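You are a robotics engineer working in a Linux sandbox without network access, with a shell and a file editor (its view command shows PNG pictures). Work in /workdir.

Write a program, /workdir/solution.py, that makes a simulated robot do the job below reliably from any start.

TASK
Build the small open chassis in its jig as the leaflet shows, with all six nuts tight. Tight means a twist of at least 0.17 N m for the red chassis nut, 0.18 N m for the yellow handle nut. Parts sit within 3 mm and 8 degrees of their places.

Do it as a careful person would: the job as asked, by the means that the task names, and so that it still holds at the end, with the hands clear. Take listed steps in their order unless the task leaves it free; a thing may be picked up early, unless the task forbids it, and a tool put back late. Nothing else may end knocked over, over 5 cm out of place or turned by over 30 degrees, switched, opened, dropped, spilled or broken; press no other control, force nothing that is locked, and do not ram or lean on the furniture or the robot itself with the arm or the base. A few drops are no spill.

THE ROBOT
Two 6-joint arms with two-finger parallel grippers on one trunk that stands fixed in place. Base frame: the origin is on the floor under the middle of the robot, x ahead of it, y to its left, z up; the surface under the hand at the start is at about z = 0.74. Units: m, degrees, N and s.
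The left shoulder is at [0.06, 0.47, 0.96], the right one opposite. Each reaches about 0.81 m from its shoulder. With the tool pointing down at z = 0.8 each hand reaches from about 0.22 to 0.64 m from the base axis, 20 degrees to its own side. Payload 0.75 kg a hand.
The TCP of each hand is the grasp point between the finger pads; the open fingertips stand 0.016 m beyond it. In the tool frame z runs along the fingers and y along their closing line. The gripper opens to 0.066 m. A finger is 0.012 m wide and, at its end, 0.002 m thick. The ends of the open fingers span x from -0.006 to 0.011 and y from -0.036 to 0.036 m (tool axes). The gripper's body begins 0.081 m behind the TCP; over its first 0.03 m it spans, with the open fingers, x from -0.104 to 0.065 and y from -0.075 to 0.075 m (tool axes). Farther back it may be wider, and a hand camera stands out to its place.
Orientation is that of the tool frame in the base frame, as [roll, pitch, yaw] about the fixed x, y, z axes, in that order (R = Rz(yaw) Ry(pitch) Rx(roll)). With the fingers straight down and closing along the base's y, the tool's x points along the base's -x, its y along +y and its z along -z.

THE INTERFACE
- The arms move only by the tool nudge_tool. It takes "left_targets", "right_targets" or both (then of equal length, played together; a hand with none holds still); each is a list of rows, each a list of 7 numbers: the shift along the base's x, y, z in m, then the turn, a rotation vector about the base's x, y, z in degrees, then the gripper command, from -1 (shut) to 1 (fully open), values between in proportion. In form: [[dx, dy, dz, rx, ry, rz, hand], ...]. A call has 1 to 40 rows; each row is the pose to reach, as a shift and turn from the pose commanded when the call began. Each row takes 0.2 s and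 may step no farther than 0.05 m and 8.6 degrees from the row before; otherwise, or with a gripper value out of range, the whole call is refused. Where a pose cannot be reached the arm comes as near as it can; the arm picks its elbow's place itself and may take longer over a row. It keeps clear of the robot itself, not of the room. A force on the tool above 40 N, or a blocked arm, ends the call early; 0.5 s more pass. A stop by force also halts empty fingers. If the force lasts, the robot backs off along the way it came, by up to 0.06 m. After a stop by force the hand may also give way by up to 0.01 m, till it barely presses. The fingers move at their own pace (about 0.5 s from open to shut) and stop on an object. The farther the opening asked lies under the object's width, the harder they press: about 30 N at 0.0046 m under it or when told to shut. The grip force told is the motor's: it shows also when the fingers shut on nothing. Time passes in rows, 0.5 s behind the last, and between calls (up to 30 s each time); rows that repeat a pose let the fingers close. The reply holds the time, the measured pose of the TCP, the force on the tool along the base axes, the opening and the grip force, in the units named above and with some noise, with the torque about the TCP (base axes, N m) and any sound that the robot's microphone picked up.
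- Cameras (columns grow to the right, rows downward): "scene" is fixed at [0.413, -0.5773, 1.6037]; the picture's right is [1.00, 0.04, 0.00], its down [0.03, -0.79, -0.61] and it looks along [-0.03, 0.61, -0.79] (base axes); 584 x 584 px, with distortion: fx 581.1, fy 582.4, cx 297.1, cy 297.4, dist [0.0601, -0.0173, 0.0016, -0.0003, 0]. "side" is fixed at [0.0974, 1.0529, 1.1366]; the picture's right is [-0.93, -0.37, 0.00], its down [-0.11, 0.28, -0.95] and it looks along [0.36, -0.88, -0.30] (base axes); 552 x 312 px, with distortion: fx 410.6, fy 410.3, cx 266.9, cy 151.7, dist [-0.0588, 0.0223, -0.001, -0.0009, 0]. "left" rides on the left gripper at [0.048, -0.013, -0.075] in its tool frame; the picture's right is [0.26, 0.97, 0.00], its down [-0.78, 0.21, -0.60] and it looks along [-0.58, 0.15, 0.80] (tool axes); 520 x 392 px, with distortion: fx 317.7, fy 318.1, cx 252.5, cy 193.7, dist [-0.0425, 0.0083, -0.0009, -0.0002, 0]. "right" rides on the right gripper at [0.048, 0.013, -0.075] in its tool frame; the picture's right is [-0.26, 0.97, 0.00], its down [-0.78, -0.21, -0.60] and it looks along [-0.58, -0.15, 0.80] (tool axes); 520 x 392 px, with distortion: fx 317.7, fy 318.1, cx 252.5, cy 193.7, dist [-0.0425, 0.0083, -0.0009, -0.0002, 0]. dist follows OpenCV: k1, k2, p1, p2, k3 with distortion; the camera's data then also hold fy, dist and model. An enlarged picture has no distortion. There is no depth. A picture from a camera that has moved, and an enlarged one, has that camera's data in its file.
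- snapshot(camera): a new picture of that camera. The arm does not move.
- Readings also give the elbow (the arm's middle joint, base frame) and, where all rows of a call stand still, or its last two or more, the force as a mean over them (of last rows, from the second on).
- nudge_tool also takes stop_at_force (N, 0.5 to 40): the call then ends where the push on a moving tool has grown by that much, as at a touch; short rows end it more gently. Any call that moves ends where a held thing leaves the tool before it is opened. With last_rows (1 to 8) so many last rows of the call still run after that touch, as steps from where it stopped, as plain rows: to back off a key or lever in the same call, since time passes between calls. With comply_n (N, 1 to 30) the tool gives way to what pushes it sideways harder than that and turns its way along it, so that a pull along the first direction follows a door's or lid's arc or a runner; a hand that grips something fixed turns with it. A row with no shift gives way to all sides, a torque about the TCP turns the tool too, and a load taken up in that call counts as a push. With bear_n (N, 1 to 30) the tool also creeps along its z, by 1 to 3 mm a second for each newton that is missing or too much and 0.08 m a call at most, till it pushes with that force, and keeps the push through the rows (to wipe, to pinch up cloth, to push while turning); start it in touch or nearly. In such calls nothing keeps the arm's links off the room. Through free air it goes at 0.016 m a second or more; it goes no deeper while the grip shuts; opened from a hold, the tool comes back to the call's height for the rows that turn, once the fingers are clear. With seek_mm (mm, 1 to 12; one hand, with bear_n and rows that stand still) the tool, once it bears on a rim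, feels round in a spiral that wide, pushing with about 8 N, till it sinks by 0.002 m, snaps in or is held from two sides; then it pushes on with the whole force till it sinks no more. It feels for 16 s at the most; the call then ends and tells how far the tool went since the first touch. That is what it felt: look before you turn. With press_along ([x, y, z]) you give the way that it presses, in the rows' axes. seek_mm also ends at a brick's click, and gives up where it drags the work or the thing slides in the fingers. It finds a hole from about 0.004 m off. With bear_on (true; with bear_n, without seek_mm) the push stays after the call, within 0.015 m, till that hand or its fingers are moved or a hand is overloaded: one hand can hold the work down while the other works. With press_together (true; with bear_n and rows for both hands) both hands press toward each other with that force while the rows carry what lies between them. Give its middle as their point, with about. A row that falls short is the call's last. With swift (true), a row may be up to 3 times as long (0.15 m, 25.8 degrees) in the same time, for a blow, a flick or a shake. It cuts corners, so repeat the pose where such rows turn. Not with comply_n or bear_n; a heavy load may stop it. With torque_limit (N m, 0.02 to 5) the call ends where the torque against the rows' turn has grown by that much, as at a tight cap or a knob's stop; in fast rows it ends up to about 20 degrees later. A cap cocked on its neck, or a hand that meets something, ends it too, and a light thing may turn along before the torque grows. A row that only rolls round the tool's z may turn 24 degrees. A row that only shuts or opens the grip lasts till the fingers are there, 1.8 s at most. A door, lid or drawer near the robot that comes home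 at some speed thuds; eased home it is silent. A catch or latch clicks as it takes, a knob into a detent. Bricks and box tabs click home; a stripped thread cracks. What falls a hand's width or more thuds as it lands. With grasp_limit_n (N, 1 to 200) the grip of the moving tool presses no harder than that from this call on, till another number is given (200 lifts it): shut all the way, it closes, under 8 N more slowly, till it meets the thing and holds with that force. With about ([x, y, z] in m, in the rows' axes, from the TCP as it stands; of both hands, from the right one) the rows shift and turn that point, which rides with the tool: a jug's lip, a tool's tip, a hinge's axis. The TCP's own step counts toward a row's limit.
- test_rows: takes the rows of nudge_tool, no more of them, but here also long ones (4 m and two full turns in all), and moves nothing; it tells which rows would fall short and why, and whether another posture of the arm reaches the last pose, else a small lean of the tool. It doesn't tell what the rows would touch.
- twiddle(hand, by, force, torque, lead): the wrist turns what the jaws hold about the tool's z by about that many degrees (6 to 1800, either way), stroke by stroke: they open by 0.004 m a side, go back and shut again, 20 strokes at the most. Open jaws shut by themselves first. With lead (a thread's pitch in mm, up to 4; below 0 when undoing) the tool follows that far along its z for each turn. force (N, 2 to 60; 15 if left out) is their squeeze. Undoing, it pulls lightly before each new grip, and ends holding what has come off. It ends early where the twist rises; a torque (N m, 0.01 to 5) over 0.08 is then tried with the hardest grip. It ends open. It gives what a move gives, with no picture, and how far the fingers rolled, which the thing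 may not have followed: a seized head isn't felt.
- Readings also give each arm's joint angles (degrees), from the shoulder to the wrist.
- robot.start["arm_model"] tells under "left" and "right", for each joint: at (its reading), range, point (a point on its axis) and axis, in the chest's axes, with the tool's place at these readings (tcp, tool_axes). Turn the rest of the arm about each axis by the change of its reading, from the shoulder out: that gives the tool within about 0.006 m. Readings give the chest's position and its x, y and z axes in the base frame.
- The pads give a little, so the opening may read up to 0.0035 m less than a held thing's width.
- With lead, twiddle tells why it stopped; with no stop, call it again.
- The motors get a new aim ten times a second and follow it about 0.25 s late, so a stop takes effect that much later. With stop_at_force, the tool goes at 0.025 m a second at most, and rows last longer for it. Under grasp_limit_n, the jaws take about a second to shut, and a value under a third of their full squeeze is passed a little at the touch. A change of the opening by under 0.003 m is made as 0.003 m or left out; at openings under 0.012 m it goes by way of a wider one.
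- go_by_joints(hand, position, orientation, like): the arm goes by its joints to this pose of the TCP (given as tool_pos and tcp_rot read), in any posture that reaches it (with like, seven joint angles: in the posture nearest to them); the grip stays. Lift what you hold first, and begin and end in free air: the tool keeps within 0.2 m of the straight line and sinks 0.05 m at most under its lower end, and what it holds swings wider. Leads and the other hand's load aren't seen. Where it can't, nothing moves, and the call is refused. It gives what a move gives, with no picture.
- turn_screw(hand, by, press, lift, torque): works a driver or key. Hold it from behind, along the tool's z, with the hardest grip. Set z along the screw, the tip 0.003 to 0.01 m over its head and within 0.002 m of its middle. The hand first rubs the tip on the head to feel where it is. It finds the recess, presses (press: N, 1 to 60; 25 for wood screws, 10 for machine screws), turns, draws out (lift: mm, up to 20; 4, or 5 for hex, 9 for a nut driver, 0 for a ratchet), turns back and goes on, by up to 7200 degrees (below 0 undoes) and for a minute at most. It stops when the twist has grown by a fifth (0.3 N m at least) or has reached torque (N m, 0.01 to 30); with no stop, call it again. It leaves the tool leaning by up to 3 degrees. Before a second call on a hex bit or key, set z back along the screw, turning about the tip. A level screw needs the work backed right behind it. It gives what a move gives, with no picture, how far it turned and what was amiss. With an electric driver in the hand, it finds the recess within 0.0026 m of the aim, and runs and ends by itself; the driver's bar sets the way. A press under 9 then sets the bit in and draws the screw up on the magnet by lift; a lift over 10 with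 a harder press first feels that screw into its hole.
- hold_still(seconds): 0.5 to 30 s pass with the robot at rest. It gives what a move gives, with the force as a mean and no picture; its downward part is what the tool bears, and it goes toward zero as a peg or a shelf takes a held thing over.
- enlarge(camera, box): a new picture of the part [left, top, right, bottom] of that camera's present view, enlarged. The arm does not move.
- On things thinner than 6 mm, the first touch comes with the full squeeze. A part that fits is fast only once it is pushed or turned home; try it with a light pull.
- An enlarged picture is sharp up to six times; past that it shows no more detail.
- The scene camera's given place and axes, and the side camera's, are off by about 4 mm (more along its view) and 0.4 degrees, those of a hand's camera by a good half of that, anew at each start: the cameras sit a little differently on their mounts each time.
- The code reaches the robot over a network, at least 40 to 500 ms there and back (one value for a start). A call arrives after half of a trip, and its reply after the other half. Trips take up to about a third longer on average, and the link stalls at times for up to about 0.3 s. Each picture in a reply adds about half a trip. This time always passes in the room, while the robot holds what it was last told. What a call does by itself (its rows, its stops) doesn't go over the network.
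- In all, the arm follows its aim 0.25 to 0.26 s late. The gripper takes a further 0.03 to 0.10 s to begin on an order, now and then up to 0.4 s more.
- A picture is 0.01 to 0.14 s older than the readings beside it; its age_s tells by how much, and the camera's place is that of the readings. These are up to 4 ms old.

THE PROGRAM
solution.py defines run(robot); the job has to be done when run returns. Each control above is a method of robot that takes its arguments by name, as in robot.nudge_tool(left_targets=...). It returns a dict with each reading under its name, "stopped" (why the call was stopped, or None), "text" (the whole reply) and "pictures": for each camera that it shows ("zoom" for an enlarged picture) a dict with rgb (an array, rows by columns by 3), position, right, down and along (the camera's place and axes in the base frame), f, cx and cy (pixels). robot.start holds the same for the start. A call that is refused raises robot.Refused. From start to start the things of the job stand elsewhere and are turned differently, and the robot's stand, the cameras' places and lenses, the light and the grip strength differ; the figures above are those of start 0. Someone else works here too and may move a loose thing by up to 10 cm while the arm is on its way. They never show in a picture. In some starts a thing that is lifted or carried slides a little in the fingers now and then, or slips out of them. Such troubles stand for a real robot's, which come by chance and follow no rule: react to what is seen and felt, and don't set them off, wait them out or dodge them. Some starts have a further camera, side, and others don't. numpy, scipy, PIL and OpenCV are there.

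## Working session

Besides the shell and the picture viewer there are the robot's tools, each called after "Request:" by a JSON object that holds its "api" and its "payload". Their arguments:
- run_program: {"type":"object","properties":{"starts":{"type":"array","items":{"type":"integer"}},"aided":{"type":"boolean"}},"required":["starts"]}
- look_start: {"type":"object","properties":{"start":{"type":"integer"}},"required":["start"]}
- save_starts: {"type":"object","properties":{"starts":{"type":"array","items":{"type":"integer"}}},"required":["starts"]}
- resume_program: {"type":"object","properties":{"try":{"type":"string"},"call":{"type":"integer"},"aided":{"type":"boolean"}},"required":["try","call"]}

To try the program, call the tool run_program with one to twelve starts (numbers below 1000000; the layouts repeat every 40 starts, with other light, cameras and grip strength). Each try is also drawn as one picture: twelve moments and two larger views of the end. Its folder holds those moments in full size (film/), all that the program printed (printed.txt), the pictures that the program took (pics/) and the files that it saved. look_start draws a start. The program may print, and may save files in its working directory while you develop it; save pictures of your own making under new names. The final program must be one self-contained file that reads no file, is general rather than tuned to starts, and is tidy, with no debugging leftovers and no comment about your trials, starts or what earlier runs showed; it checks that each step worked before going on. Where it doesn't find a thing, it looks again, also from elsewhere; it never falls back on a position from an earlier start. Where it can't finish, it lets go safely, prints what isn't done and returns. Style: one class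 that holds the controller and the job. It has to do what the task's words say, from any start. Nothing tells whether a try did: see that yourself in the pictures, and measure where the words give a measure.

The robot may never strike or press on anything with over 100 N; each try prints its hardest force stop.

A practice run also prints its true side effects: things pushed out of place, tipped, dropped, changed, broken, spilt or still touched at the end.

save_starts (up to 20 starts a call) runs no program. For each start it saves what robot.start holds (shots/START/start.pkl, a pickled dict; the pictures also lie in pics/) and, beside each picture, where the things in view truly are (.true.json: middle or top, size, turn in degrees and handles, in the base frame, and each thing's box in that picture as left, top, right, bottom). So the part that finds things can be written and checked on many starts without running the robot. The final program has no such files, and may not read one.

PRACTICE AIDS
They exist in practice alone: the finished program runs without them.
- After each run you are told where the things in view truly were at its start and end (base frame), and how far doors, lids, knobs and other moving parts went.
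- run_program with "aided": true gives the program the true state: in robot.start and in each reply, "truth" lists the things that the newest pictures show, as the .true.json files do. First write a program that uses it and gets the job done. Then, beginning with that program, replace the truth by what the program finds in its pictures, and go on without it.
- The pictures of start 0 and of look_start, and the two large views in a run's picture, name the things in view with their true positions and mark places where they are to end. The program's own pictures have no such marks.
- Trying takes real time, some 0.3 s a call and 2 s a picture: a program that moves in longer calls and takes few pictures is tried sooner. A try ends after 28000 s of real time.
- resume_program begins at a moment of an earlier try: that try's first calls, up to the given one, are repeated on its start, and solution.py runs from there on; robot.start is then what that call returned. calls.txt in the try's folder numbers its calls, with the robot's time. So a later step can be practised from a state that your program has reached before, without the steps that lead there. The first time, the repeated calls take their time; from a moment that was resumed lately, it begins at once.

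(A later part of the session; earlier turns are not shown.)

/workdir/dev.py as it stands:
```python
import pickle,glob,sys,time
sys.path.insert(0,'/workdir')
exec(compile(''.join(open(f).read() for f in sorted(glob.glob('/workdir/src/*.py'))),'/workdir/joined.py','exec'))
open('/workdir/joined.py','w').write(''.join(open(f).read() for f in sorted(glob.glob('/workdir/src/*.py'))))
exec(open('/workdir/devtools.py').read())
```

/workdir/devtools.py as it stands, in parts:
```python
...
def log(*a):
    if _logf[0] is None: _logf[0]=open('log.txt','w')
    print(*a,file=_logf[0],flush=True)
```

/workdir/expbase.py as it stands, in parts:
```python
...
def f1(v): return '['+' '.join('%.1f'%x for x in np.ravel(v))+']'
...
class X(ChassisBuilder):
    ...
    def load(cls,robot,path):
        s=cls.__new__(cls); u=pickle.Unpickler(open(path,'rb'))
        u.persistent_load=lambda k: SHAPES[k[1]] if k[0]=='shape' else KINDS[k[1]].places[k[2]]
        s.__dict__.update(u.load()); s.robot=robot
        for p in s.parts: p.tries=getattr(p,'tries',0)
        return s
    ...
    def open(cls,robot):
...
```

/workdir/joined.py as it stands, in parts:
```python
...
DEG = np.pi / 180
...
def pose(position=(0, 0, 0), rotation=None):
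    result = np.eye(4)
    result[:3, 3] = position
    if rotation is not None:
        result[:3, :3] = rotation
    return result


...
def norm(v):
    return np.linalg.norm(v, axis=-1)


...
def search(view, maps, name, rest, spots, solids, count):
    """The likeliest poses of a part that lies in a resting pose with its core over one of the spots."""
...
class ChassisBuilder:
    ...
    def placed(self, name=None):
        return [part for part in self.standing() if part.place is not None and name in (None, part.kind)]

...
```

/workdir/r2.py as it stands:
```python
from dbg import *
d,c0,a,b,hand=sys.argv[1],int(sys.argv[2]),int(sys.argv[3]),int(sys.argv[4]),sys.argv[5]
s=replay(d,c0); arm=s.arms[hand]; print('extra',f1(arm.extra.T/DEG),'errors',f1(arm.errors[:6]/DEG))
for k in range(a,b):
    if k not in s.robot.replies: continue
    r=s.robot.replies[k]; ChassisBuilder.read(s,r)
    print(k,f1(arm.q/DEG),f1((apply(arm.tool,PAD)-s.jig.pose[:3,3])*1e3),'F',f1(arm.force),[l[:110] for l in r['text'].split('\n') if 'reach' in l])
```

```bash
cd /workdir && awk '$1>=500 && $1<=561' runs/026_start12/log.txt | grep -v "  fit[0-9]" | sed 's/  */ /g' | cut -c1-210 | tail -8; c=$(awk '$1<=560 && /DUMP/{c=$1} END{print c}' runs/026_start12/log.txt); python3 r2.py 026_start12 $c 565 595 right | cut -c1-120;  python3 r2.py 026_start12 $c 794 824 right | cut -c1-220 | awk 'NR%3==1'
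```

```text
 541 771s travel right [63.7 21.7 88.5 -20.6 72.4 93.7] [-0.1 0.3 -0.2 -0.1 -0.2 0.2] 0.2s
 545 777s travel right [53.5 35.1 99.8 -53.9 52.5 114.7] [0.0 -0.1 -0.0 -0.0 0.2 -0.1] 0.1s
 548 779s settle 1 0.34 [1.2 1.5 5.1 -0.0 -0.0 0.2]
 551 784s picked gap 21.3 sq 33.3 tips in part [0.3 -0.0 8.5]
 552 786s DUMP
 554 796s travel right [37.5 62.6 35.5 20.1 47.8 -33.2] [-0.2 0.1 -0.0 0.3 -0.1 -0.3] 0.3s
 557 796s measured red [1.7 -2.3 23.1 0.7 -0.0 -0.2] F [-0.3 0.5 4.6] gap 21.3
 561 801s settle 4 0.37 [0.3 0.3 4.0 0.3 0.6 -0.3]
extra [0.0 -0.2 -0.1 -0.1 -0.0 -0.1 -0.0 -0.0 0.1 -0.1 0.0 0.1] errors [0.1 -0.2 0.4 -0.7 -2.2 1.6]
565 [37.5 64.3 33.2 19.7 48.4 -32.7] [61.0 -90.0 91.8] F [0.3 0.6 -0.7] []
566 [37.5 64.3 33.2 19.3 48.3 -32.6] [61.8 -91.0 91.4] F [3.1 2.7 -2.1] []
567 [37.6 64.4 31.8 19.2 49.7 -32.3] [61.4 -89.7 97.1] F [-3.5 -3.8 1.6] []
568 [37.6 64.8 31.7 18.9 49.8 -32.2] [61.4 -90.8 92.9] F [-1.2 -1.0 2.7] []
569 [37.6 65.0 30.5 18.5 50.8 -31.5] [61.4 -89.9 96.7] F [-13.2 -9.8 -0.1] []
570 [37.6 65.4 30.3 18.7 50.9 -31.4] [60.4 -89.7 92.6] F [-15.1 -12.1 3.0] []
571 [37.6 65.6 30.1 18.3 51.0 -31.1] [60.9 -90.5 91.0] F [14.7 10.8 -0.9] []
572 [37.7 65.8 29.7 18.3 51.2 -31.0] [61.1 -89.8 92.2] F [-7.3 -4.6 -0.5] []
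573 [37.7 65.9 29.1 17.7 51.8 -30.7] [61.7 -90.8 93.4] F [-11.0 -8.5 -0.6] []
574 [37.7 65.9 28.7 17.6 52.0 -30.4] [61.8 -89.7 95.4] F [-12.1 -9.2 -1.4] []
575 [37.7 66.5 28.2 17.7 52.4 -30.2] [60.6 -90.0 90.2] F [-12.1 -7.8 2.0] []
576 [37.7 66.9 26.3 17.4 53.7 -29.7] [61.9 -89.2 96.3] F [-2.4 -1.6 -3.6] []
577 [37.7 68.2 24.1 17.2 55.1 -29.0] [61.6 -88.8 93.4] F [-16.2 -12.7 2.2] []
578 [37.5 69.1 22.2 16.4 56.4 -28.4] [64.1 -92.0 92.8] F [12.4 9.6 -2.3] []
579 [37.8 69.1 22.7 16.4 56.0 -28.5] [61.6 -89.7 90.2] F [11.0 6.0 -2.6] []
580 [37.9 69.1 21.1 16.4 57.1 -28.1] [61.4 -86.8 99.7] F [15.5 10.3 -2.8] []
581 [37.8 70.3 20.0 15.6 57.8 -27.8] [62.6 -90.5 90.6] F [5.8 4.6 1.1] []
582 [38.1 70.3 16.4 15.8 59.9 -27.2] [62.1 -84.3 112.9] F [-7.2 -5.4 1.5] []
583 [37.7 70.6 18.5 16.1 59.2 -27.3] [61.3 -89.8 95.8] F [2.6 3.0 2.9] []
584 [37.8 70.7 18.5 16.1 59.2 -27.3] [60.4 -89.1 94.3] F [-8.3 -6.2 3.6] []
585 [37.8 70.8 18.5 16.1 59.0 -27.3] [60.8 -89.0 93.7] F [-5.9 -4.1 3.4] []
586 [37.7 70.8 19.1 15.8 58.7 -27.3] [61.8 -91.5 89.9] F [13.0 8.9 -3.3] []
587 [37.9 70.8 17.8 15.8 58.9 -27.1] [62.3 -87.3 98.5] F [-8.6 -6.3 0.0] []
588 [37.8 70.8 20.1 15.7 58.1 -27.7] [60.5 -91.8 83.5] F [-3.5 -3.4 -1.4] []
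589 [38.1 71.1 16.7 15.7 59.7 -27.3] [61.0 -86.0 100.1] F [6.6 5.5 -2.9] []
590 [37.8 71.1 19.0 15.9 59.0 -27.8] [60.2 -91.4 85.9] F [5.2 4.3 0.4] []
591 [37.7 70.4 19.3 15.9 58.6 -27.8] [61.9 -90.7 93.6] F [13.9 11.3 -5.1] []
592 [37.6 70.0 21.4 16.1 57.0 -28.0] [62.4 -92.3 86.3] F [-10.7 -7.6 0.9] []
593 [38.1 69.4 21.6 16.1 57.5 -27.8] [58.0 -88.1 92.0] F [2.1 1.9 -6.1] []
594 [37.7 68.6 24.3 16.3 55.6 -28.3] [60.4 -92.5 85.7] F [20.7 15.4 -3.4] []
extra [0.0 -0.2 -0.1 -0.1 -0.0 -0.1 -0.0 -0.0 0.1 -0.1 0.0 0.1] errors [0.1 -0.2 0.4 -0.7 -2.2 1.6]
796 [40.6 51.3 65.9 7.4 48.5 -21.2] [-37.2 -166.5 19.2] F [3.7 3.2 -5.8] []
799 [40.6 69.0 25.9 6.1 69.7 -20.1] [12.6 -123.2 42.7] F [13.2 11.7 -4.6] []
802 [40.6 37.2 93.5 8.3 34.1 -27.4] [-94.9 -220.4 23.2] F [10.2 8.4 -6.7] []
805 [40.8 69.2 24.0 6.0 69.4 -19.6] [16.9 -116.2 53.0] F [-5.3 -4.5 2.0] []
808 [40.7 41.0 85.9 7.5 38.2 -23.4] [-77.3 -204.0 22.5] F [10.8 10.0 -6.2] []
811 [40.9 70.6 21.0 5.8 70.9 -19.8] [18.0 -114.1 54.6] F [-0.9 -0.6 2.5] []
814 [40.2 64.0 40.5 8.9 61.4 -25.9] [-3.6 -133.0 18.2] F [9.7 9.3 -6.3] []
817 [39.9 67.7 30.1 9.3 67.3 -25.9] [7.4 -123.5 35.3] F [18.6 15.2 -6.1] []
820 [40.0 60.0 49.0 9.9 56.2 -24.8] [-10.6 -140.0 17.6] F [18.7 15.8 -6.9] []
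823 [39.9 70.1 22.4 9.1 72.6 -24.2] [10.6 -120.1 49.9] F [-9.5 -8.4 1.4] ['right hand out of reach, approached as far as the arm can: row 5 (row 5: joint 2 at its end (1 is at the shoul']
```

```bash
cd /workdir && cat > r3.py <<'EOF'
import sys,glob,re,numpy as np
rows=[]
for d in glob.glob(f'runs/{sys.argv[1]}_start*'):
    q=None; held=False
    for l in open(d+'/log.txt'):
        w=l.split()
        if len(w)<4: continue
        if w[2]=='travel': q=[float(x) for x in re.search(r'\[(.*?)\]',l).group(1).split()]
        if w[2]=='picked': held=True
        if w[2]=='PLAN': held=False; kind=w[3]
        if w[2]=='settle' and held and int(w[3])>0: rows.append((q[2],int(w[3]),kind,d[-2:]))
a=np.array([r[:2] for r in rows])
for lo,hi in ((0,32),(32,36),(36,40),(40,44),(44,48),(48,55),(55,65),(65,80),(80,100),(100,180)):
    m=(a[:,0]>=lo)&(a[:,0]<hi)
    if m.any(): print(lo,hi,m.sum(),'mean %.1f'%a[m,1].mean(),'n>=20:',(a[m,1]>=20).sum(),'n>=30',(a[m,1]>=30).sum())
print([r for r in rows if r[1]>=25])
EOF
python3 r3.py 026
```

```text
0 32 2 mean 13.0 n>=20: 0 n>=30 0
32 36 19 mean 15.6 n>=20: 7 n>=30 6
36 40 25 mean 9.3 n>=20: 2 n>=30 0
40 44 80 mean 9.5 n>=20: 9 n>=30 0
44 48 82 mean 8.8 n>=20: 7 n>=30 1
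48 55 100 mean 6.0 n>=20: 1 n>=30 0
55 65 41 mean 10.9 n>=20: 6 n>=30 2
65 80 51 mean 6.9 n>=20: 2 n>=30 0
80 100 37 mean 7.4 n>=20: 2 n>=30 0
100 180 7 mean 6.4 n>=20: 0 n>=30 0
[(63.2, 26, 'foot', 't0'), (58.3, 30, 'upright', '19'), (58.3, 25, 'upright', '19'), (58.3, 30, 'upright', '19'), (45.0, 30, 'foot', '12'), (35.5, 30, 'red', '12'), (35.5, 30, 'red', '12'), (35.5, 30, 'red', '12'), (35.5, 30, 'red', '12'), (35.5, 34, 'red', '12'), (35.5, 30, 'red', '12'), (45.4, 26, 'upright', '13'), (42.1, 26, 'red', 't2'), (41.4, 26, 'yellow', 't4'), (44.0, 28, 'yellow', '17')]
```

```bash
cd /workdir && awk '$1>=1450 && $1<=1610' runs/026_start17/log.txt | grep -v "  fit[0-9]\|DUMP" | sed 's/  */ /g' | cut -c1-150; echo;  awk '$1>=2060 && $1<=2213' runs/026_start19/log.txt | grep -v "  fit[0-9]\|DUMP\|settle" | sed 's/  */ /g' | cut -c1-250 | grep -v "^[0-9]* [0-9]*s [a-z]*\*\?\["
```

```text
1450 2436s measured handle [-0.4 -0.3 35.3 0.0 -0.1 -0.7] F [3.6 -0.7 4.2] gap 14.8
1471 2462s settle 21 0.70 [0.2 -0.8 4.8 -0.0 -0.8 0.0]
1474 2462s measured handle [-0.1 -1.1 27.5 0.0 -0.7 0.1] F [10.0 -4.3 -0.9] gap 14.8
1485 2477s settle 11 0.63 [0.2 0.3 3.6 -0.5 -0.6 0.2]
1489 2479s measured handle [-0.7 -0.4 19.1 -0.3 -0.0 0.1] F [-4.8 1.6 2.4] gap 14.8
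1493 2483s measured handle [0.3 -0.1 0.3 0.0 -0.0 -0.1] F [-1.0 -0.1 5.4] gap 14.8
1498 2488s measured handle [0.4 -0.1 0.3 0.0 -0.1 -0.1] F [0.3 0.3 -6.8] gap 21.8
1498 2488s DELIVERED handle [0.0 -0.9 122.5 -0.0 0.0 -90.0] True
1499 2491s PLAN yellow right cost 2.7 w 30.0 tip [0.0 0.0 9.2] lean 40 from [127.2 -377.8 -0.0 -0.0 -0.0 -23.3] to [0.3 -90.0 132.5 0.0 0.0 0.0] 0.1s
1500 2497s travel left [0.0 -35.0 125.0 0.0 80.0 0.0] [0.3 -0.0 0.2 -0.1 -0.5 0.4] 0.2s
1503 2509s travel right [41.2 33.7 67.9 -19.1 68.8 61.9] [0.0 -0.1 -0.1 0.0 0.1 -0.1] 0.2s
1507 2516s travel right [26.4 44.1 81.6 -37.3 19.2 46.3] [0.0 -0.1 0.2 0.1 -0.2 -0.1] 0.1s
1510 2519s settle 1 0.63 [1.5 1.2 5.5 0.6 -0.4 0.8]
1513 2525s picked gap 26.5 sq 33.0 tips in part [-0.2 0.1 9.4]
1515 2531s travel right [49.2 51.9 42.2 -3.1 46.1 2.2] [-0.0 0.2 -0.1 0.3 -0.0 -0.1] 0.1s
1518 2531s measured yellow [1.2 0.3 22.7 -0.5 -0.0 -0.2] F [-14.8 -17.9 -1.4] gap 26.5
1519 2534s settle 1 0.36 [0.3 0.1 4.8 -0.8 0.4 -0.1]
1522 2534s measured yellow [0.6 -0.0 17.5 -0.4 0.5 -0.1] F [-7.3 -8.3 2.1] gap 26.5
1523 2537s settle 1 0.30 [0.4 0.2 4.0 -0.5 0.6 -0.1]
1527 2539s measured yellow [0.2 -0.8 13.2 -0.9 0.8 -0.2] F [1.8 1.5 5.4] gap 26.5
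1531 2542s measured yellow [1.2 1.0 26.3 -0.6 0.5 -0.2] F [17.2 19.7 0.1] gap 26.5
1536 2550s settle 5 0.36 [0.6 0.3 4.9 0.5 -0.5 0.0]
1539 2550s measured yellow [1.1 0.0 17.7 0.5 -0.3 0.0] F [17.8 20.3 -1.1] gap 26.5
1540 2553s settle 1 0.15 [0.4 0.3 4.7 0.3 -0.1 0.1]
1544 2555s measured yellow [1.4 0.5 13.6 0.4 -0.1 0.2] F [-2.2 -1.8 5.1] gap 26.5
1548 2558s measured yellow [1.8 1.0 20.5 0.5 -0.0 -0.1] F [-1.3 -0.3 -4.7] gap 26.5
1561 2578s settle 13 0.19 [0.1 0.4 4.8 0.4 -0.1 -0.2]
1564 2578s measured yellow [0.3 -0.2 17.8 0.5 -0.0 -0.2] F [17.4 20.4 -1.2] gap 26.5
1564 2578s settle 0 0.11 [0.4 0.3 5.0 0.5 -0.0 -0.2]
1568 2581s measured yellow [1.3 -0.1 13.6 0.4 -0.1 -0.1] F [-13.6 -15.4 1.7] gap 26.5
1572 2584s measured yellow [2.4 0.2 23.6 0.6 -0.6 -0.1] F [11.0 11.7 -4.6] gap 26.5
1574 2588s settle 2 0.28 [0.2 0.6 6.2 0.3 -0.1 -0.1]
1577 2588s measured yellow [0.2 -0.1 19.3 0.2 -0.0 -0.1] F [-4.5 -4.3 1.9] gap 26.5
1577 2588s settle 0 0.16 [0.3 0.4 6.5 0.2 -0.0 -0.1]
1581 2592s measured yellow [0.7 0.4 13.6 -0.0 0.1 -0.0] F [-13.5 -15.7 1.9] gap 26.5
1585 2595s measured yellow [2.2 0.9 21.7 0.0 -0.1 -0.0] F [0.2 0.0 -6.0] gap 26.5
1591 2604s settle 6 0.27 [0.1 0.3 3.8 -0.5 0.6 -0.2]
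1594 2604s measured yellow [0.1 -0.3 17.1 -0.5 0.7 -0.1] F [-8.4 -10.6 -2.8] gap 26.5
1594 2604s settle 0 0.29 [0.1 0.3 4.3 -0.5 0.7 -0.1]
1598 2608s measured yellow [1.4 0.7 13.7 -0.3 0.8 -0.1] F [-13.6 -15.4 2.0] gap 26.5
1602 2611s measured yellow [1.4 0.4 19.0 -0.8 0.8 -0.1] F [2.0 2.9 -7.0] gap 26.5
1602 2611s SETBACK RuntimeError('the yellow nut does not enter its place') < next_step:2157 next_step:2003 deliver:2126 deliver:1773 insert:1796
1605 2617s travel right [49.3 51.2 44.0 -3.1 44.4 2.4] [-0.1 -0.3 0.4 -0.1 -0.0 -0.0] 0.1s
1608 2617s measured yellow [0.6 -1.1 25.8 -0.1 -0.4 -0.3] F [0.5 0.1 3.9] gap 26.5

2066 3386s felt 26.7/13 26.7/6 26.7/7 26.7/7 26.7/3 26.7/0 26.7/6 26.7/12 26.7/20 26.7/23 26.7/27 26.7/32
2068 3388s felt 26.9/39
2068 3388s PULLED True
2073 3392s measured yellow [0.9 -0.5 0.5 -0.1 -0.5 0.9] F [3.2 3.3 -5.9] gap 36.7
2073 3392s TIGHT yellow [0.5 -90.5 133.0 -0.4 -0.4 60.9]
2074 3395s PLAN yellow right cost 0.1 w 30.0 tip [0.0 0.0 6.0] lean 0 from [76.9 -395.1 0.0 0.0 0.0 40.8] to [-190.3 -79.3 -0.0 0.0 0.0 0.0] relay 0.5s
2076 3401s travel right [15.4 50.1 37.4 -2.1 103.9 4.5] [0.0 -0.2 0.2 -0.2 -0.2 0.4] 0.1s
2080 3406s travel right [13.5 54.8 49.5 -2.3 77.0 5.3] [0.1 0.2 0.1 -0.1 -0.0 0.3] 0.1s
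2088 3416s picked gap 28.7 sq 33.2 tips in part [0.2 -0.2 5.8]
2090 3424s travel right [58.3 48.1 69.3 -3.0 64.1 1.0] [0.1 -0.0 0.0 0.0 0.0 0.0] 0.2s
2093 3424s measured yellow [-0.3 1.0 14.7 -0.9 -0.9 0.1] F [1.6 2.9 4.1] gap 28.7
2097 3431s DELIVERED yellow [-189.2 -80.2 -0.0 -0.0 0.0 87.9] False
2098 3432s PLAN yellow left cost 0.2 w 30.0 tip [0.0 0.0 6.9] lean 10 from [-189.2 -80.2 -0.0 -0.0 0.0 87.9] to [0.3 90.0 132.5 0.0 0.0 0.0] 0.0s
2100 3443s travel right [-60.0 -35.0 125.0 0.0 80.0 0.0] [0.0 -0.0 -0.1 0.1 0.2 -0.1] 0.2s
2103 3457s travel left [-62.0 34.0 66.9 -1.1 80.2 -2.0] [0.2 0.0 0.2 -1.0 0.0 -0.8] 0.2s
2107 3462s travel left [-59.9 46.9 65.4 -1.5 58.9 2.1] [0.1 0.3 -0.1 -0.8 0.5 0.9] 0.1s
2114 3471s picked gap 28.2 sq 33.1 tips in part [1.2 1.1 4.5]
2116 3477s travel left [-31.8 44.6 48.2 -8.7 82.1 43.3] [0.3 0.2 0.4 -1.1 0.5 0.6] 0.1s
2119 3477s measured yellow [-4.4 1.0 21.9 -0.8 1.2 -0.5] F [-7.4 5.5 0.7] gap 28.2
2136 3494s measured yellow [0.4 -0.1 18.0 -1.8 0.4 -0.5] F [9.4 -5.7 0.9] gap 28.2
2140 3497s measured yellow [-0.7 0.2 12.5 -2.0 0.9 -0.9] F [-1.9 0.3 4.1] gap 28.2
2144 3500s measured yellow [-1.6 -0.1 19.0 -2.4 1.5 -0.6] F [1.2 -1.2 -6.2] gap 28.1
2158 3514s measured yellow [0.9 -0.4 19.4 -2.0 0.5 -1.6] F [-0.4 0.1 -0.2] gap 28.1
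2162 3518s measured yellow [-0.3 0.2 7.8 -1.8 1.3 -2.1] F [-15.7 8.8 -1.5] gap 28.1
2166 3521s measured yellow [-0.1 -0.3 6.3 -0.4 -0.3 0.1] F [17.3 -10.2 3.0] gap 27.7
2171 3526s measured yellow [-0.1 -0.2 6.3 -0.3 -0.2 2.0] F [3.2 -2.2 -5.9] gap 36.6
2171 3526s DELIVERED yellow [0.4 89.9 138.8 -0.0 0.0 77.0] True
2172 3529s STROKES left lean 0 -239 315
2172 3529s SETBACK RuntimeError('the left arm finds no clear way') < next_step:2157 next_step:2005 tighten:2144 tighten:1941 travel:2119 travel:1633
2175 3538s travel left [-33.6 43.2 30.7 8.1 111.8 63.7] [0.3 -0.4 -0.1 -0.2 0.8 -0.0] 0.1s
2178 3538s SURVEY [526.3 154.0 872.6] missing {} 1s
2179 3541s STROKES left lean 0 -238 315
2181 3547s travel left [-34.5 59.0 16.6 -1.2 105.5 -0.1] [-0.0 -3.5 7.5 0.1 -4.7 -0.4] 0.1s
2184 3547s measured yellow [-0.0 -0.0 6.3 -0.4 -0.1 3.1] F [11.8 -7.7 3.8] gap 37.1
2189 3553s measured yellow [0.2 -0.0 6.2 -0.4 -0.4 1.5] F [20.2 -14.6 0.7] gap 37.1
2194 3577s felt 27.4/0 27.4/7
2197 3577s measured yellow [0.2 -0.1 4.5 -0.2 -0.4 0.5] F [-9.2 5.6 -3.7] gap 37.2
2198 3580s SETBACK RuntimeError('the left hand is held up on its way') < next_step:2157 next_step:2005 tighten:2144 tighten:1946 run_down:1909 line_up:1891 expect:1164
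2202 3594s travel left [-33.5 43.3 30.5 8.0 111.9 63.7] [0.2 -0.2 1.4 -0.0 0.0 -0.3] 0.2s
2205 3594s SURVEY [526.3 154.0 872.6] missing {} 2s
2206 3597s STROKES left lean 0 -238 315
2208 3605s travel left [-34.4 58.5 17.9 -1.2 104.6 -0.1] [-0.2 -3.4 7.4 0.0 -4.4 -0.3] 0.1s
2211 3605s measured yellow [-0.0 -0.1 4.6 -0.4 -0.1 1.5] F [3.5 -1.4 2.2] gap 36.2
2212 3609s SETBACK RuntimeError('the left hand is held up on its way') < next_step:2157 next_step:2005 tighten:2144 tighten:1942 line_up:1891 expect:1164
```

```bash
cd /workdir && grep -l "seek_mm\|bear_n" *.py runs/*/solution.py src_old1/* 2>/dev/null | tr '\n' ' '; echo; awk '$1>=1240 && $1<=1560' runs/026_start4/log.txt | grep -v "  fit[0-9]\|DUMP\|travel" | sed 's/  */ /g; s/ F \[.*//' | cut -c1-130 | grep -v "^[0-9]* [0-9]*s [a-z]*\*\?\[" | awk '/settle/{next} {sub(/measured handle /,""); $2=""; printf "%s;", $0} END{print ""}'
```

```text
1240  [-0.3 -0.2 29.2 0.8 0.2 -0.3];1256  [-0.1 -0.8 22.6 1.1 0.2 -0.2];1260  [-0.2 -1.3 29.3 0.8 0.3 -0.2];1278  [0.5 -0.5 27.2 1.1 -0.3 -0.3];1285  [1.2 -0.3 24.7 0.3 -0.2 -0.2];1289  [1.4 -0.7 33.3 0.1 -0.2 -0.3];1299  [0.6 -0.3 26.5 0.1 -0.2 -0.3];1303  [0.9 -0.0 24.8 0.3 -0.2 -0.2];1307  [1.1 -0.3 33.4 0.2 -0.2 -0.2];1314  [0.8 0.1 26.8 -0.1 0.0 -0.1];1318  [0.7 0.8 24.7 0.3 0.0 -0.1];1322  [1.2 1.0 35.1 0.2 -0.1 -0.0];1330  [1.0 0.4 27.9 0.1 0.3 0.0];1335  [1.3 -0.4 24.3 0.1 0.8 0.3];1339  [1.3 -0.7 33.0 0.1 0.7 0.3];1339  SETBACK RuntimeError('the handle does not enter its place') < next_step:2157 next_step:2003 deliver:2126 deliver:1773 i;1345  [-1.3 -0.2 33.2 -0.0 0.2 -0.1];1360  [0.9 0.5 27.3 0.9 0.0 -0.2];1364  [1.2 0.4 24.7 0.3 -0.0 -0.3];1368  [1.7 0.5 33.3 0.2 -0.1 -0.2];1372  [1.4 0.0 27.8 -0.1 0.3 -0.2];1386  [0.9 0.8 24.7 0.3 -0.4 -0.3];1390  [0.2 -0.2 30.9 0.1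 -0.3 -0.2];1394  [0.9 0.5 29.0 0.3 -0.4 -0.2];1400  [1.4 0.6 24.7 0.3 -0.4 -0.1];1404  [2.2 1.2 34.2 0.4 -0.6 -0.1];1410  [1.3 0.2 28.8 -0.0 -0.1 -0.0];1428  [0.7 0.5 24.9 0.4 0.0 0.2];1432  [0.7 0.3 31.5 0.1 -0.3 0.1];1436  [0.8 0.3 27.7 0.1 0.0 0.1];1440  [0.7 0.4 24.6 0.3 0.3 0.1];1444  [0.7 0.3 32.5 0.2 0.1 0.2];1444  SETBACK RuntimeError('the handle does not enter its place') < next_step:2157 next_step:2003 deliver:2126 deliver:1773 i;1450  [-0.9 0.2 32.2 -0.2 -0.2 0.1];1455  [0.8 -0.2 28.4 -0.0 -0.2 -0.2];1475  [-0.6 -1.9 16.7 2.4 0.8 -0.1];1479  [-0.6 -1.6 1.9 0.4 -0.0 0.0];1483  [-0.5 -1.4 1.8 0.3 0.0 -0.0];1487  [-0.7 -1.5 1.8 0.3 -0.0 -0.1];1492  [-0.9 -1.5 1.8 0.3 -0.0 -0.2];1492  SETBACK RuntimeError('the handle does not go down onto its seat') < next_step:2157 next_step:2003 deliver:2126 deliver:;1498  [3.0 -0.2 10.3 -0.3 0.1 -0.1];1502  DELIVERED handle [-9.9 -319.5 0.0 -0.0 -0.0 -157.9] False;1503  PLAN handle right cost 1.0 w 16.0 tip [8.0 0.0 25.3] lean 15 from [-9.9 -319.5 0.0 -0.0 -0.0 -157.9] to [0.0 0.0 122.5;1515  picked gap 14.9 sq 20.5 tips in part [-9.8 -0.2 25.4];1520  [-0.7 -2.4 35.2 -0.5 -1.0 -0.2];1543  [-0.2 0.5 26.3 0.6 -2.3 -0.4];1559  [-0.2 -0.8 21.8 -0.2 -0.8 -0.3];
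```

```bash
cd /workdir && cat > r4.py <<'EOF'
import sys,glob,re,numpy as np,collections
D=dict(foot=3.15,long=52.7,cross=32.7,red=12.7,carrier=9.7,upright=82.8,handle=22.8,yellow=12.8)
T=collections.defaultdict(list); A=collections.defaultdict(list)
for d in glob.glob(f'runs/{sys.argv[1]}_start*'):
    hs=[]
    for l in open(d+'/log.txt'):
        w=l.split()
        if len(w)<4: continue
        if w[2]=='picked': t0=int(w[1][:-1]); hs=[]; prev=None
        if w[2]=='measured': hs.append(float(re.search(r'\[(.*?)\]',l).group(1).split()[2]))
        if w[2]=='DELIVERED' and w[-1]=='True':
            k=w[3]; T[k].append(int(w[1][:-1])-t0); h=np.array(hs)
            A[k].append(1+int(((h[:-1]<D[k]+2.5)&(h[1:]>h[:-1]+3)).sum()))
for k in D: print(k,'time',int(np.mean(T[k])),'attempts',sorted(A[k]))
EOF
python3 r4.py 026; for s in "0 430 446" "1 640 700" "1 1490 1530" "4 585 610" "9 1078 1100" "13 380 400"; do set -- $s; echo "== $1"; awk -v a=$2 -v b=$3 '$1>=a && $1<=b' runs/026_start$1/log.txt | grep -v "DUMP\|travel\|settle\|TEXT" | sed 's/  */ /g; s/ sd \[[^]]*\]//; s/ F \[.*\] / /;s/< next.*//' | cut -c1-130 | grep -v "^[0-9]* [0-9]*s [a-z]*\*\?\[" | grep -B4 -A2 SETBACK; done
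```

```text
foot time 40 attempts [1, 1, 1, 1, 1, 1, 1, 1, 1, 1, 1, 1, 1, 1, 1, 1, 1, 1, 1, 1, 1, 1, 1, 1, 1, 1, 1, 1, 1, 1, 1, 1, 1, 1, 2, 2, 2, 2, 2, 2, 2, 2, 2, 3, 3, 3, 6, 6]
long time 40 attempts [1, 1, 1, 1, 1, 1, 1, 1, 1, 1, 1, 1, 1, 1, 1, 1, 1, 1, 1, 1, 1, 1, 1, 2]
cross time 36 attempts [1, 1, 1, 1, 1, 1, 1, 1, 1, 1, 1, 1, 1, 1, 1, 1, 1, 1, 1, 1, 1, 1, 2, 2]
red time 40 attempts [1, 1, 1, 1, 1, 1, 1, 1, 1, 1, 1, 1, 1, 1, 1, 1, 1, 1, 1, 1, 1, 1, 1, 1, 1, 1, 1, 1, 1, 1, 1, 1, 1, 1, 1, 1, 2, 5]
carrier time 47 attempts [1, 1, 1, 1, 1, 1, 1, 1, 1, 1, 1, 1, 2, 3, 3]
upright time 64 attempts [1, 1, 1, 1, 1, 1, 1, 1, 1, 1, 1, 2, 2, 5]
handle time 57 attempts [1, 1, 1, 1, 2, 2, 3]
yellow time 53 attempts [1, 1, 1, 1, 1, 1, 1, 1, 1, 1, 2, 5, 5, 6]
== 0
 431 685s measured cross [0.0 0.4 0.3 0.0 0.2 0.0] gap 26.2
 431 685s DELIVERED cross [-0.7 90.4 42.5 0.0 -0.0 -179.8] True
 432 688s PLAN red left cost 0.7 w 24.0 tip [0.0 0.0 7.7] lean 20 from [-163.9 -260.4 0.0 0.0 0.0 -0.2] to [60.5 -89.7 62.6 0.0 0.
 439 703s fit54 red m=0.65 n=116 d [0.7 0.1 0.0 0.0 0.0 -1.0] eyes [0.66] [0.0 -0.1 -1.0 0.0 -0.0 -0.0] 0.1s
 444 711s SETBACK RuntimeError('the fingers did not close on the red nut') 
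== 1
 680 1118s fit75 red m=0.66 n=123 d [0.2 0.3 -0.0 -0.2 -0.6 0.0] eyes [0.62, 0.64, 0.62] [-0.1 0.4 -0.0 -0.0 -0.0 -0.0] 0.4s
 680 1118s measured red [0.6 1.1 7.3 0.0 -0.7 -0.0] gap 21.2
 685 1123s fit76 red m=0.71 n=267 d [0.1 -0.6 0.2 -2.3 -0.2 0.6] eyes [0.59, 0.67, 0.65] [0.4 0.3 0.5 -0.0 0.2 -0.0] 0.4s
 685 1123s measured red [0.1 -0.6 6.2 -2.3 -0.2 0.6] gap 30.4
 685 1123s SETBACK RuntimeError('the red nut has not stayed in its place') 
 693 1146s SURVEY [419.8 63.4 808.5] missing {} 2s
 693 1146s carrier[9.8 -269.7 0.0 0.0] upright[-96.7 317.1 -0.0 0.0] upright[87.4 440.6 -0.0 0.0] red[-180.4 -371.0 0.0 0.0] yello
== 1
== 4
 586 989s measured red [-0.4 -0.4 0.6 0.1 0.0 -1.5] gap 31.7
 586 989s TIGHT red [59.5 -90.5 63.2 0.1 0.0 -31.5]
 587 992s PLAN red right cost 2.5 w 24.0 tip [0.0 0.0 8.9] lean 35 from [216.9 -336.2 0.0 0.0 -0.0 36.2] to [60.1 89.9 62.5 0.0 0.
 595 1010s fit65 red m=0.00 n=1 d [0.2 0.8 0.0 -0.0 -0.0 -0.0] eyes [0.0] [-0.0 -0.0 -0.0 -0.0 0.0 -0.0] 0.1s
 595 1010s SETBACK RuntimeError("the hand's camera does not see the red nut") 
 602 1021s SURVEY [642.0 -335.3 749.0] missing {} 3s
 602 1021s red[-69.6 -453.2 0.0 0.0] handle[-14.9 -184.7 0.0 0.0] red[-159.5 -382.2 0.0 0.0] upright[-88.0 317.2 -0.0 0.0] upright
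== 9
1078 1741s measured red [-0.2 -0.2 0.2 -0.1 -0.1 1.9] gap 31.7
1078 1741s TIGHT red [-59.4 90.3 62.8 -0.1 -0.0 91.9]
1079 1743s PLAN carrier right cost 2.1 w 18.000000000000004 tip [-20.0 0.0 4.2] lean 20 from [149.9 -432.3 0.0 -0.0 -0.0 176.8] to
1088 1770s fit101 carrier m=0.00 n=1 d [0.6 7.7 0.0 -0.0 0.0 6.2] eyes [0.0] [-0.0 -0.3 -0.0 -0.0 0.0 -0.0] 0.1s
1088 1770s SETBACK RuntimeError("the hand's camera does not see the board carrier") 
1095 1781s SURVEY [637.2 -385.3 744.5] missing {} 19s
1096 1801s PLAN carrier right cost 2.3 w 18.000000000000004 tip [0.0 0.0 5.0] lean 30 from [199.6 -392.0 0.0 -0.0 -0.0 177.3] to [
== 13
 381 514s measured foot [-0.1 -0.5 -0.1 0.2 -0.1 -0.2] gap 12.3
 381 514s DELIVERED foot [-60.3 -90.3 8.2 -0.0 -0.0 89.8] True
 382 516s PLAN long left cost 6.4 w 20.0 tip [-75.0 0.0 9.2] lean 40 from [-47.7 162.3 0.0 -0.0 0.0 1.3] to [60.0 -0.2 22.6 -0.0 -
 389 535s fit53 long m=0.18 n=92 d [-0.8 8.0 -0.0 0.0 0.0 -0.1] eyes [0.38] [-0.9 0.3 0.2 -0.0 -0.1 -0.0] 0.2s
 389 535s SETBACK RuntimeError("the hand's camera does not see the long rail") 
 396 550s SURVEY [486.8 162.8 750.0] missing {} 21s
 396 550s carrier[-30.5 -254.0 -0.0 0.0] carrier[-101.9 -441.2 -0.0 0.0] handle[-42.8 -160.9 -0.0 0.0] upright[-128.3 381.0 0.0 0.
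```

```bash
cd /workdir && cat > r5.py <<'EOF'
from dbg import *
for d in sorted(glob.glob('runs/026_start*'),key=lambda d:int(d.split('start')[1])):
    fs=sorted(glob.glob(d+'/state_*'),key=lambda f:int(f.split('_')[-3]))
    ex=[]
    for f in fs:
        s=X.load(Record(),f); ex.append([a.extra for a in s.arms.values()])
    ex=np.array(ex)/DEG
    print(d[9:],'side' in s.eyes,'extra max',f1(np.abs(ex[:-12]).max((0,1,3))),' '.join(f"{p.kind[:2]}{f1((p.pose-s.jig.pose@p.place)[:2,3]*1e3)}" for p in s.placed() if p.kind in('cross','upright','handle','yellow')))
EOF
python3 r5.py; awk '$1>=1603 && $1<=2130' runs/026_start17/log.txt | grep "measured yellow\|SETB\|PLAN\|DELIV" | sed 's/  */ /g; s/ F \[.*//;s/<.*//' | awk '/measured/{sub(/\[/,"",$5); if ($7<15) printf "(%s %s %s) ",$5,$6,$7; next} {print "\n" substr($0,1,120)}'
```

```text
start0 True extra max [0.3 0.2 0.5 0.2 0.3 0.4] cr[0.5 -1.0] cr[-0.4 1.0]
start1 True extra max [0.4 0.4 0.5 0.2 0.4 0.5] cr[-0.8 -0.5] cr[-0.1 -0.4] up[-0.2 0.2] up[0.4 -0.5] ha[0.3 -0.8] ye[-0.9 0.4] ye[-0.2 -0.2]
start2 True extra max [0.2 0.4 0.7 0.2 0.5 0.2] cr[-0.8 -1.7] cr[-0.3 -1.0]
start4 True extra max [0.2 0.3 0.6 0.4 0.6 0.5] cr[0.0 -0.3] cr[0.5 -0.6] up[0.2 -0.2] up[0.5 -0.9] ha[-0.2 -0.7] ye[-0.1 0.1] ye[0.5 -0.6]
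start5 True extra max [0.2 0.2 0.4 0.3 0.4 0.4] cr[0.2 0.4] cr[-0.1 -0.5]
start7 True extra max [0.2 0.3 0.5 0.2 0.5 0.3] cr[0.3 -0.2] cr[-0.1 -0.2] up[0.5 -0.3] up[0.1 0.1] ha[0.6 0.7] ye[-0.1 0.1] ye[-0.2 -0.7]
start9 True extra max [0.1 0.3 0.6 0.2 0.3 0.4] cr[0.4 0.2] cr[0.3 0.2] up[0.5 0.5] up[0.8 -0.5] ha[0.7 -0.1] ye[0.2 0.7] ye[0.2 0.2]
start12 True extra max [0.1 0.3 0.6 0.2 0.5 0.2] cr[-0.4 1.3] cr[0.4 -0.3]
start13 True extra max [0.3 0.5 0.7 0.2 0.8 0.3] cr[0.3 -0.4] cr[0.4 -0.8] up[0.7 -0.8] up[0.5 -0.9] ha[0.6 0.0] ye[0.4 -0.1] ye[0.3 -0.3]
start15 True extra max [0.2 0.3 0.4 0.4 0.2 0.4] cr[0.6 -3.8] cr[0.7 -3.8]
start17 True extra max [0.3 0.3 0.7 0.2 0.4 0.4] cr[0.2 -0.5] cr[-0.5 -0.7] up[0.2 0.2] up[-0.7 -0.4] ha[0.2 -0.6] ye[0.1 -0.4] ye[-0.7 -0.8]
start19 True extra max [0.2 0.8 0.9 1.5 1.8 3.6] cr[1.0 -1.2] cr[0.2 0.3] up[0.9 -0.9] up[-0.2 0.1] ha[-0.4 -0.9] ye[0.5 -0.0] ye[-0.0 -0.0]
(0.1 -0.1 13.8) (-0.2 -0.3 13.8) (1.1 0.4 13.6) (-0.2 -1.3 13.1) (0.5 0.5 13.8) 
1756 2774s SETBACK RuntimeError('the yellow nut does not enter its place') 
(-0.1 -0.7 13.4) (1.2 0.8 13.7) (1.4 0.8 13.7) (0.3 -0.5 13.3) (1.1 0.8 13.8) 
1888 2911s SETBACK RuntimeError('the yellow nut does not enter its place') 

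1898 2926s DELIVERED yellow [71.4 -198.3 -0.0 -0.0 0.0 -0.0] False

1899 2928s PLAN yellow right cost 3.6 w 30.0 tip [0.0 0.0 9.2] lean 40 from [71.4 -198.3 -0.0 -0.0 0.0 -0.0] to [0.3 -90
(1.9 1.0 13.9) (1.7 0.4 13.8) (0.5 -0.5 13.8) (1.1 0.3 13.8) (1.3 0.3 13.7) 
2048 3088s SETBACK RuntimeError('the yellow nut does not enter its place') 
(-0.9 -1.9 6.6) (-0.2 -1.0 6.5) 
2073 3115s DELIVERED yellow [-0.0 -91.6 139.0 -0.0 -0.0 15.8] True
(-0.2 -1.2 6.3) (-0.6 -1.0 6.5) (-0.5 -0.9 4.5) (-0.5 -0.8 2.5) 
```

```bash
cd /workdir && cat > r5.py <<'EOF'
from dbg import *
for d in sorted(glob.glob(f'runs/{sys.argv[1]}_start*'),key=lambda d:int(d.split('start')[1])):
    fs=sorted(glob.glob(d+'/state_*'),key=lambda f:int(f.split('_')[-3]))
    worst={}
    for f in fs:
        s=X.load(Record(),f)
        for p in s.placed():
            o=(p.pose-s.jig.pose@p.place)[:2,3]*1e3
            if norm(o)>norm(worst.get(p.kind,(np.zeros(2),))[0]): worst[p.kind]=(o,f.split('_')[-3])
    print(d[9:],' '.join(f"{k[:2]}{f1(o)}@{c}" for k,(o,c) in worst.items() if norm(o)>1.3))
EOF
python3 r5.py 026; awk '$1>=640 && $1<=700' runs/026_start1/log.txt | grep -v "DUMP\|travel\|TEXT" | sed 's/  */ /g; s/ F \[.*\] / /;s/< next.*//' | cut -c1-170 | grep -v "^[0-9]* [0-9]*s [a-z]*\*\?\["
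```

```text
start0 fo[-1.3 1.3]@701 lo[1.6 -0.4]@789
start1 fo[-0.0 -4.2]@1913 lo[-1.3 1.3]@471 cr[-0.7 1.5]@686
start2 fo[-0.9 1.9]@337 lo[0.7 -2.1]@866 cr[0.0 -2.3]@824 re[-1.5 -1.3]@824
start4 fo[2.2 2.1]@1873 lo[-1.9 0.6]@587 cr[0.5 -1.7]@453 re[-0.6 -1.5]@1445 ca[-0.9 -1.0]@1714 up[-0.7 -1.7]@1621 ha[-0.8 -1.2]@1573
start5 fo[-0.5 -2.3]@758 lo[-0.4 -2.2]@909 cr[0.9 1.8]@420
start7 fo[-1.4 -2.0]@1011 lo[-2.6 0.8]@828 cr[0.3 1.7]@1371 re[-0.8 -1.2]@1563
start9 fo[-1.5 0.9]@796 lo[-1.3 1.5]@796 cr[0.7 1.7]@843 ca[-0.6 1.3]@1553 up[1.0 -1.1]@1339
start12 fo[-0.2 -1.4]@500 lo[-1.4 1.1]@500 cr[0.8 -2.4]@537
start13 fo[-1.1 -1.4]@689 lo[-1.4 -1.5]@892 cr[0.6 -1.5]@551 re[-0.7 -1.5]@1765 ca[0.9 1.3]@1951
start15 fo[4.5 9.9]@2332 lo[-2.8 -0.1]@1112 cr[1.0 -5.3]@1564 re[-3.0 -3.6]@1112
start17 fo[1.8 4.0]@2344 lo[-0.9 -1.4]@1603 cr[1.4 -1.9]@497 ca[0.5 -2.0]@2049 up[-0.3 -1.3]@2178 ha[0.1 -1.6]@1889 ye[-0.3 -1.6]@2074
start19 lo[2.2 -1.1]@560 cr[1.4 -2.0]@924 ca[1.0 0.9]@1569 up[1.0 -1.7]@2074
 643 1064s fit69 red m=0.73 n=339 d [-0.0 -0.1 0.0 -0.7 0.0 0.2] sd [0.1 0.1 0.1 0.3 0.3 1.7] eyes [0.65, 0.65, 0.66] [-3.0 1.0 -0.7 -0.5 -0.5 1.1] 0.3s
 643 1064s measured red [0.5 -0.3 0.3 -0.0 0.5 1.1] gap 31.2
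 643 1064s TIGHT red [60.1 -90.6 62.9 -0.3 0.4 -58.9]
 644 1067s PLAN red right cost 0.7 w 24.0 tip [0.0 0.0 7.7] lean 20 from [-4.4 -408.0 0.0 0.0 -0.0 7.4] to [-60.4 -89.7 62.6 0.0 0.0 0.0] 0.0s
 651 1088s fit70 red m=0.63 n=111 d [0.0 1.6 -0.0 -0.0 0.0 0.8] sd [1.5 1.6 0.0 0.0 0.0 2.8] eyes [0.63] [-0.0 -0.1 0.5 0.1 -0.1 -0.0] 0.1s
 653 1091s settle 1 1.33 [1.5 -0.2 5.4 0.2 -0.4 -0.4]
 656 1096s picked gap 21.2 sq 31.7 tips in part [-0.2 -0.2 8.5]
 661 1104s fit71 red m=0.68 n=125 d [0.3 -0.1 -1.8 -0.2 -0.7 -0.1] sd [0.1 0.2 0.1 0.5 0.5 1.9] eyes [0.62, 0.66, 0.61] [-0.6 -0.6 -1.8 -0.0 -0.3 -0.1] 0.4s
 661 1104s measured red [1.2 0.8 21.5 -0.0 -0.8 -0.4] gap 21.2
 665 1110s settle 4 0.17 [0.7 1.3 6.4 0.7 -0.4 -0.5]
 668 1110s fit72 red m=0.65 n=119 d [-0.1 0.4 -0.1 -0.2 -0.3 0.0] sd [0.2 0.2 0.1 0.5 0.5 1.9] eyes [0.61, 0.66, 0.62] [-0.2 0.4 -0.1 -0.0 0.0 0.0] 0.4s
 668 1110s measured red [0.4 5.1 18.9 0.6 -0.7 -0.5] gap 21.2
 668 1110s settle 0 0.34 [0.6 1.4 6.2 0.6 -0.7 -0.5]
 672 1113s fit73 red m=0.66 n=120 d [0.3 -0.4 -0.1 -0.1 0.1 -0.0] sd [0.2 0.2 0.1 0.5 0.5 1.9] eyes [0.62, 0.65, 0.62] [0.3 -0.3 -0.1 -0.0 -0.0 -0.0] 0.4s
 672 1113s measured red [-0.1 4.1 11.8 0.1 -0.4 -0.5] gap 21.2
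 676 1116s fit74 red m=0.67 n=120 d [-0.1 0.1 0.1 0.4 0.3 0.0] sd [0.2 0.2 0.1 0.5 0.5 1.9] eyes [0.62, 0.64, 0.63] [-0.0 -0.1 0.2 0.0 -0.0 -0.0] 0.4s
 676 1116s measured red [-0.4 3.5 9.0 0.2 0.1 -0.4] gap 21.2
 680 1118s fit75 red m=0.66 n=123 d [0.2 0.3 -0.0 -0.2 -0.6 0.0] sd [0.2 0.2 0.1 0.5 0.5 1.9] eyes [0.62, 0.64, 0.62] [-0.1 0.4 -0.0 -0.0 -0.0 -0.0] 0.4s
 680 1118s measured red [0.6 1.1 7.3 0.0 -0.7 -0.0] gap 21.2
 685 1123s fit76 red m=0.71 n=267 d [0.1 -0.6 0.2 -2.3 -0.2 0.6] sd [0.1 0.1 0.1 0.3 0.3 1.7] eyes [0.59, 0.67, 0.65] [0.4 0.3 0.5 -0.0 0.2 -0.0] 0.4s
 685 1123s measured red [0.1 -0.6 6.2 -2.3 -0.2 0.6] gap 30.4
 685 1123s SETBACK RuntimeError('the red nut has not stayed in its place') 
 693 1146s SURVEY [419.8 63.4 808.5] missing {} 2s
 693 1146s carrier[9.8 -269.7 0.0 0.0] upright[-96.7 317.1 -0.0 0.0] upright[87.4 440.6 -0.0 0.0] red[-180.4 -371.0 0.0 0.0] yellow[100.6 -392.8 0.0 0.0] yellow[150.1 -35
 694 1149s PLAN red left cost 0.1 w 24.0 tip [0.0 0.0 6.0] lean 0 from [-60.5 -87.1 68.7 -2.3 0.4 30.6] to [-60.4 -89.7 62.6 0.0 0.0 0.0] 0.0s
 700 1156s fit77 red m=0.53 n=91 d [0.1 -0.3 0.0 -0.0 -0.0 -3.8] sd [0.2 0.2 0.0 0.0 0.0 2.1] eyes [0.6] [-0.1 0.6 -0.7 -0.2 -0.0 0.1] 0.1s
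```

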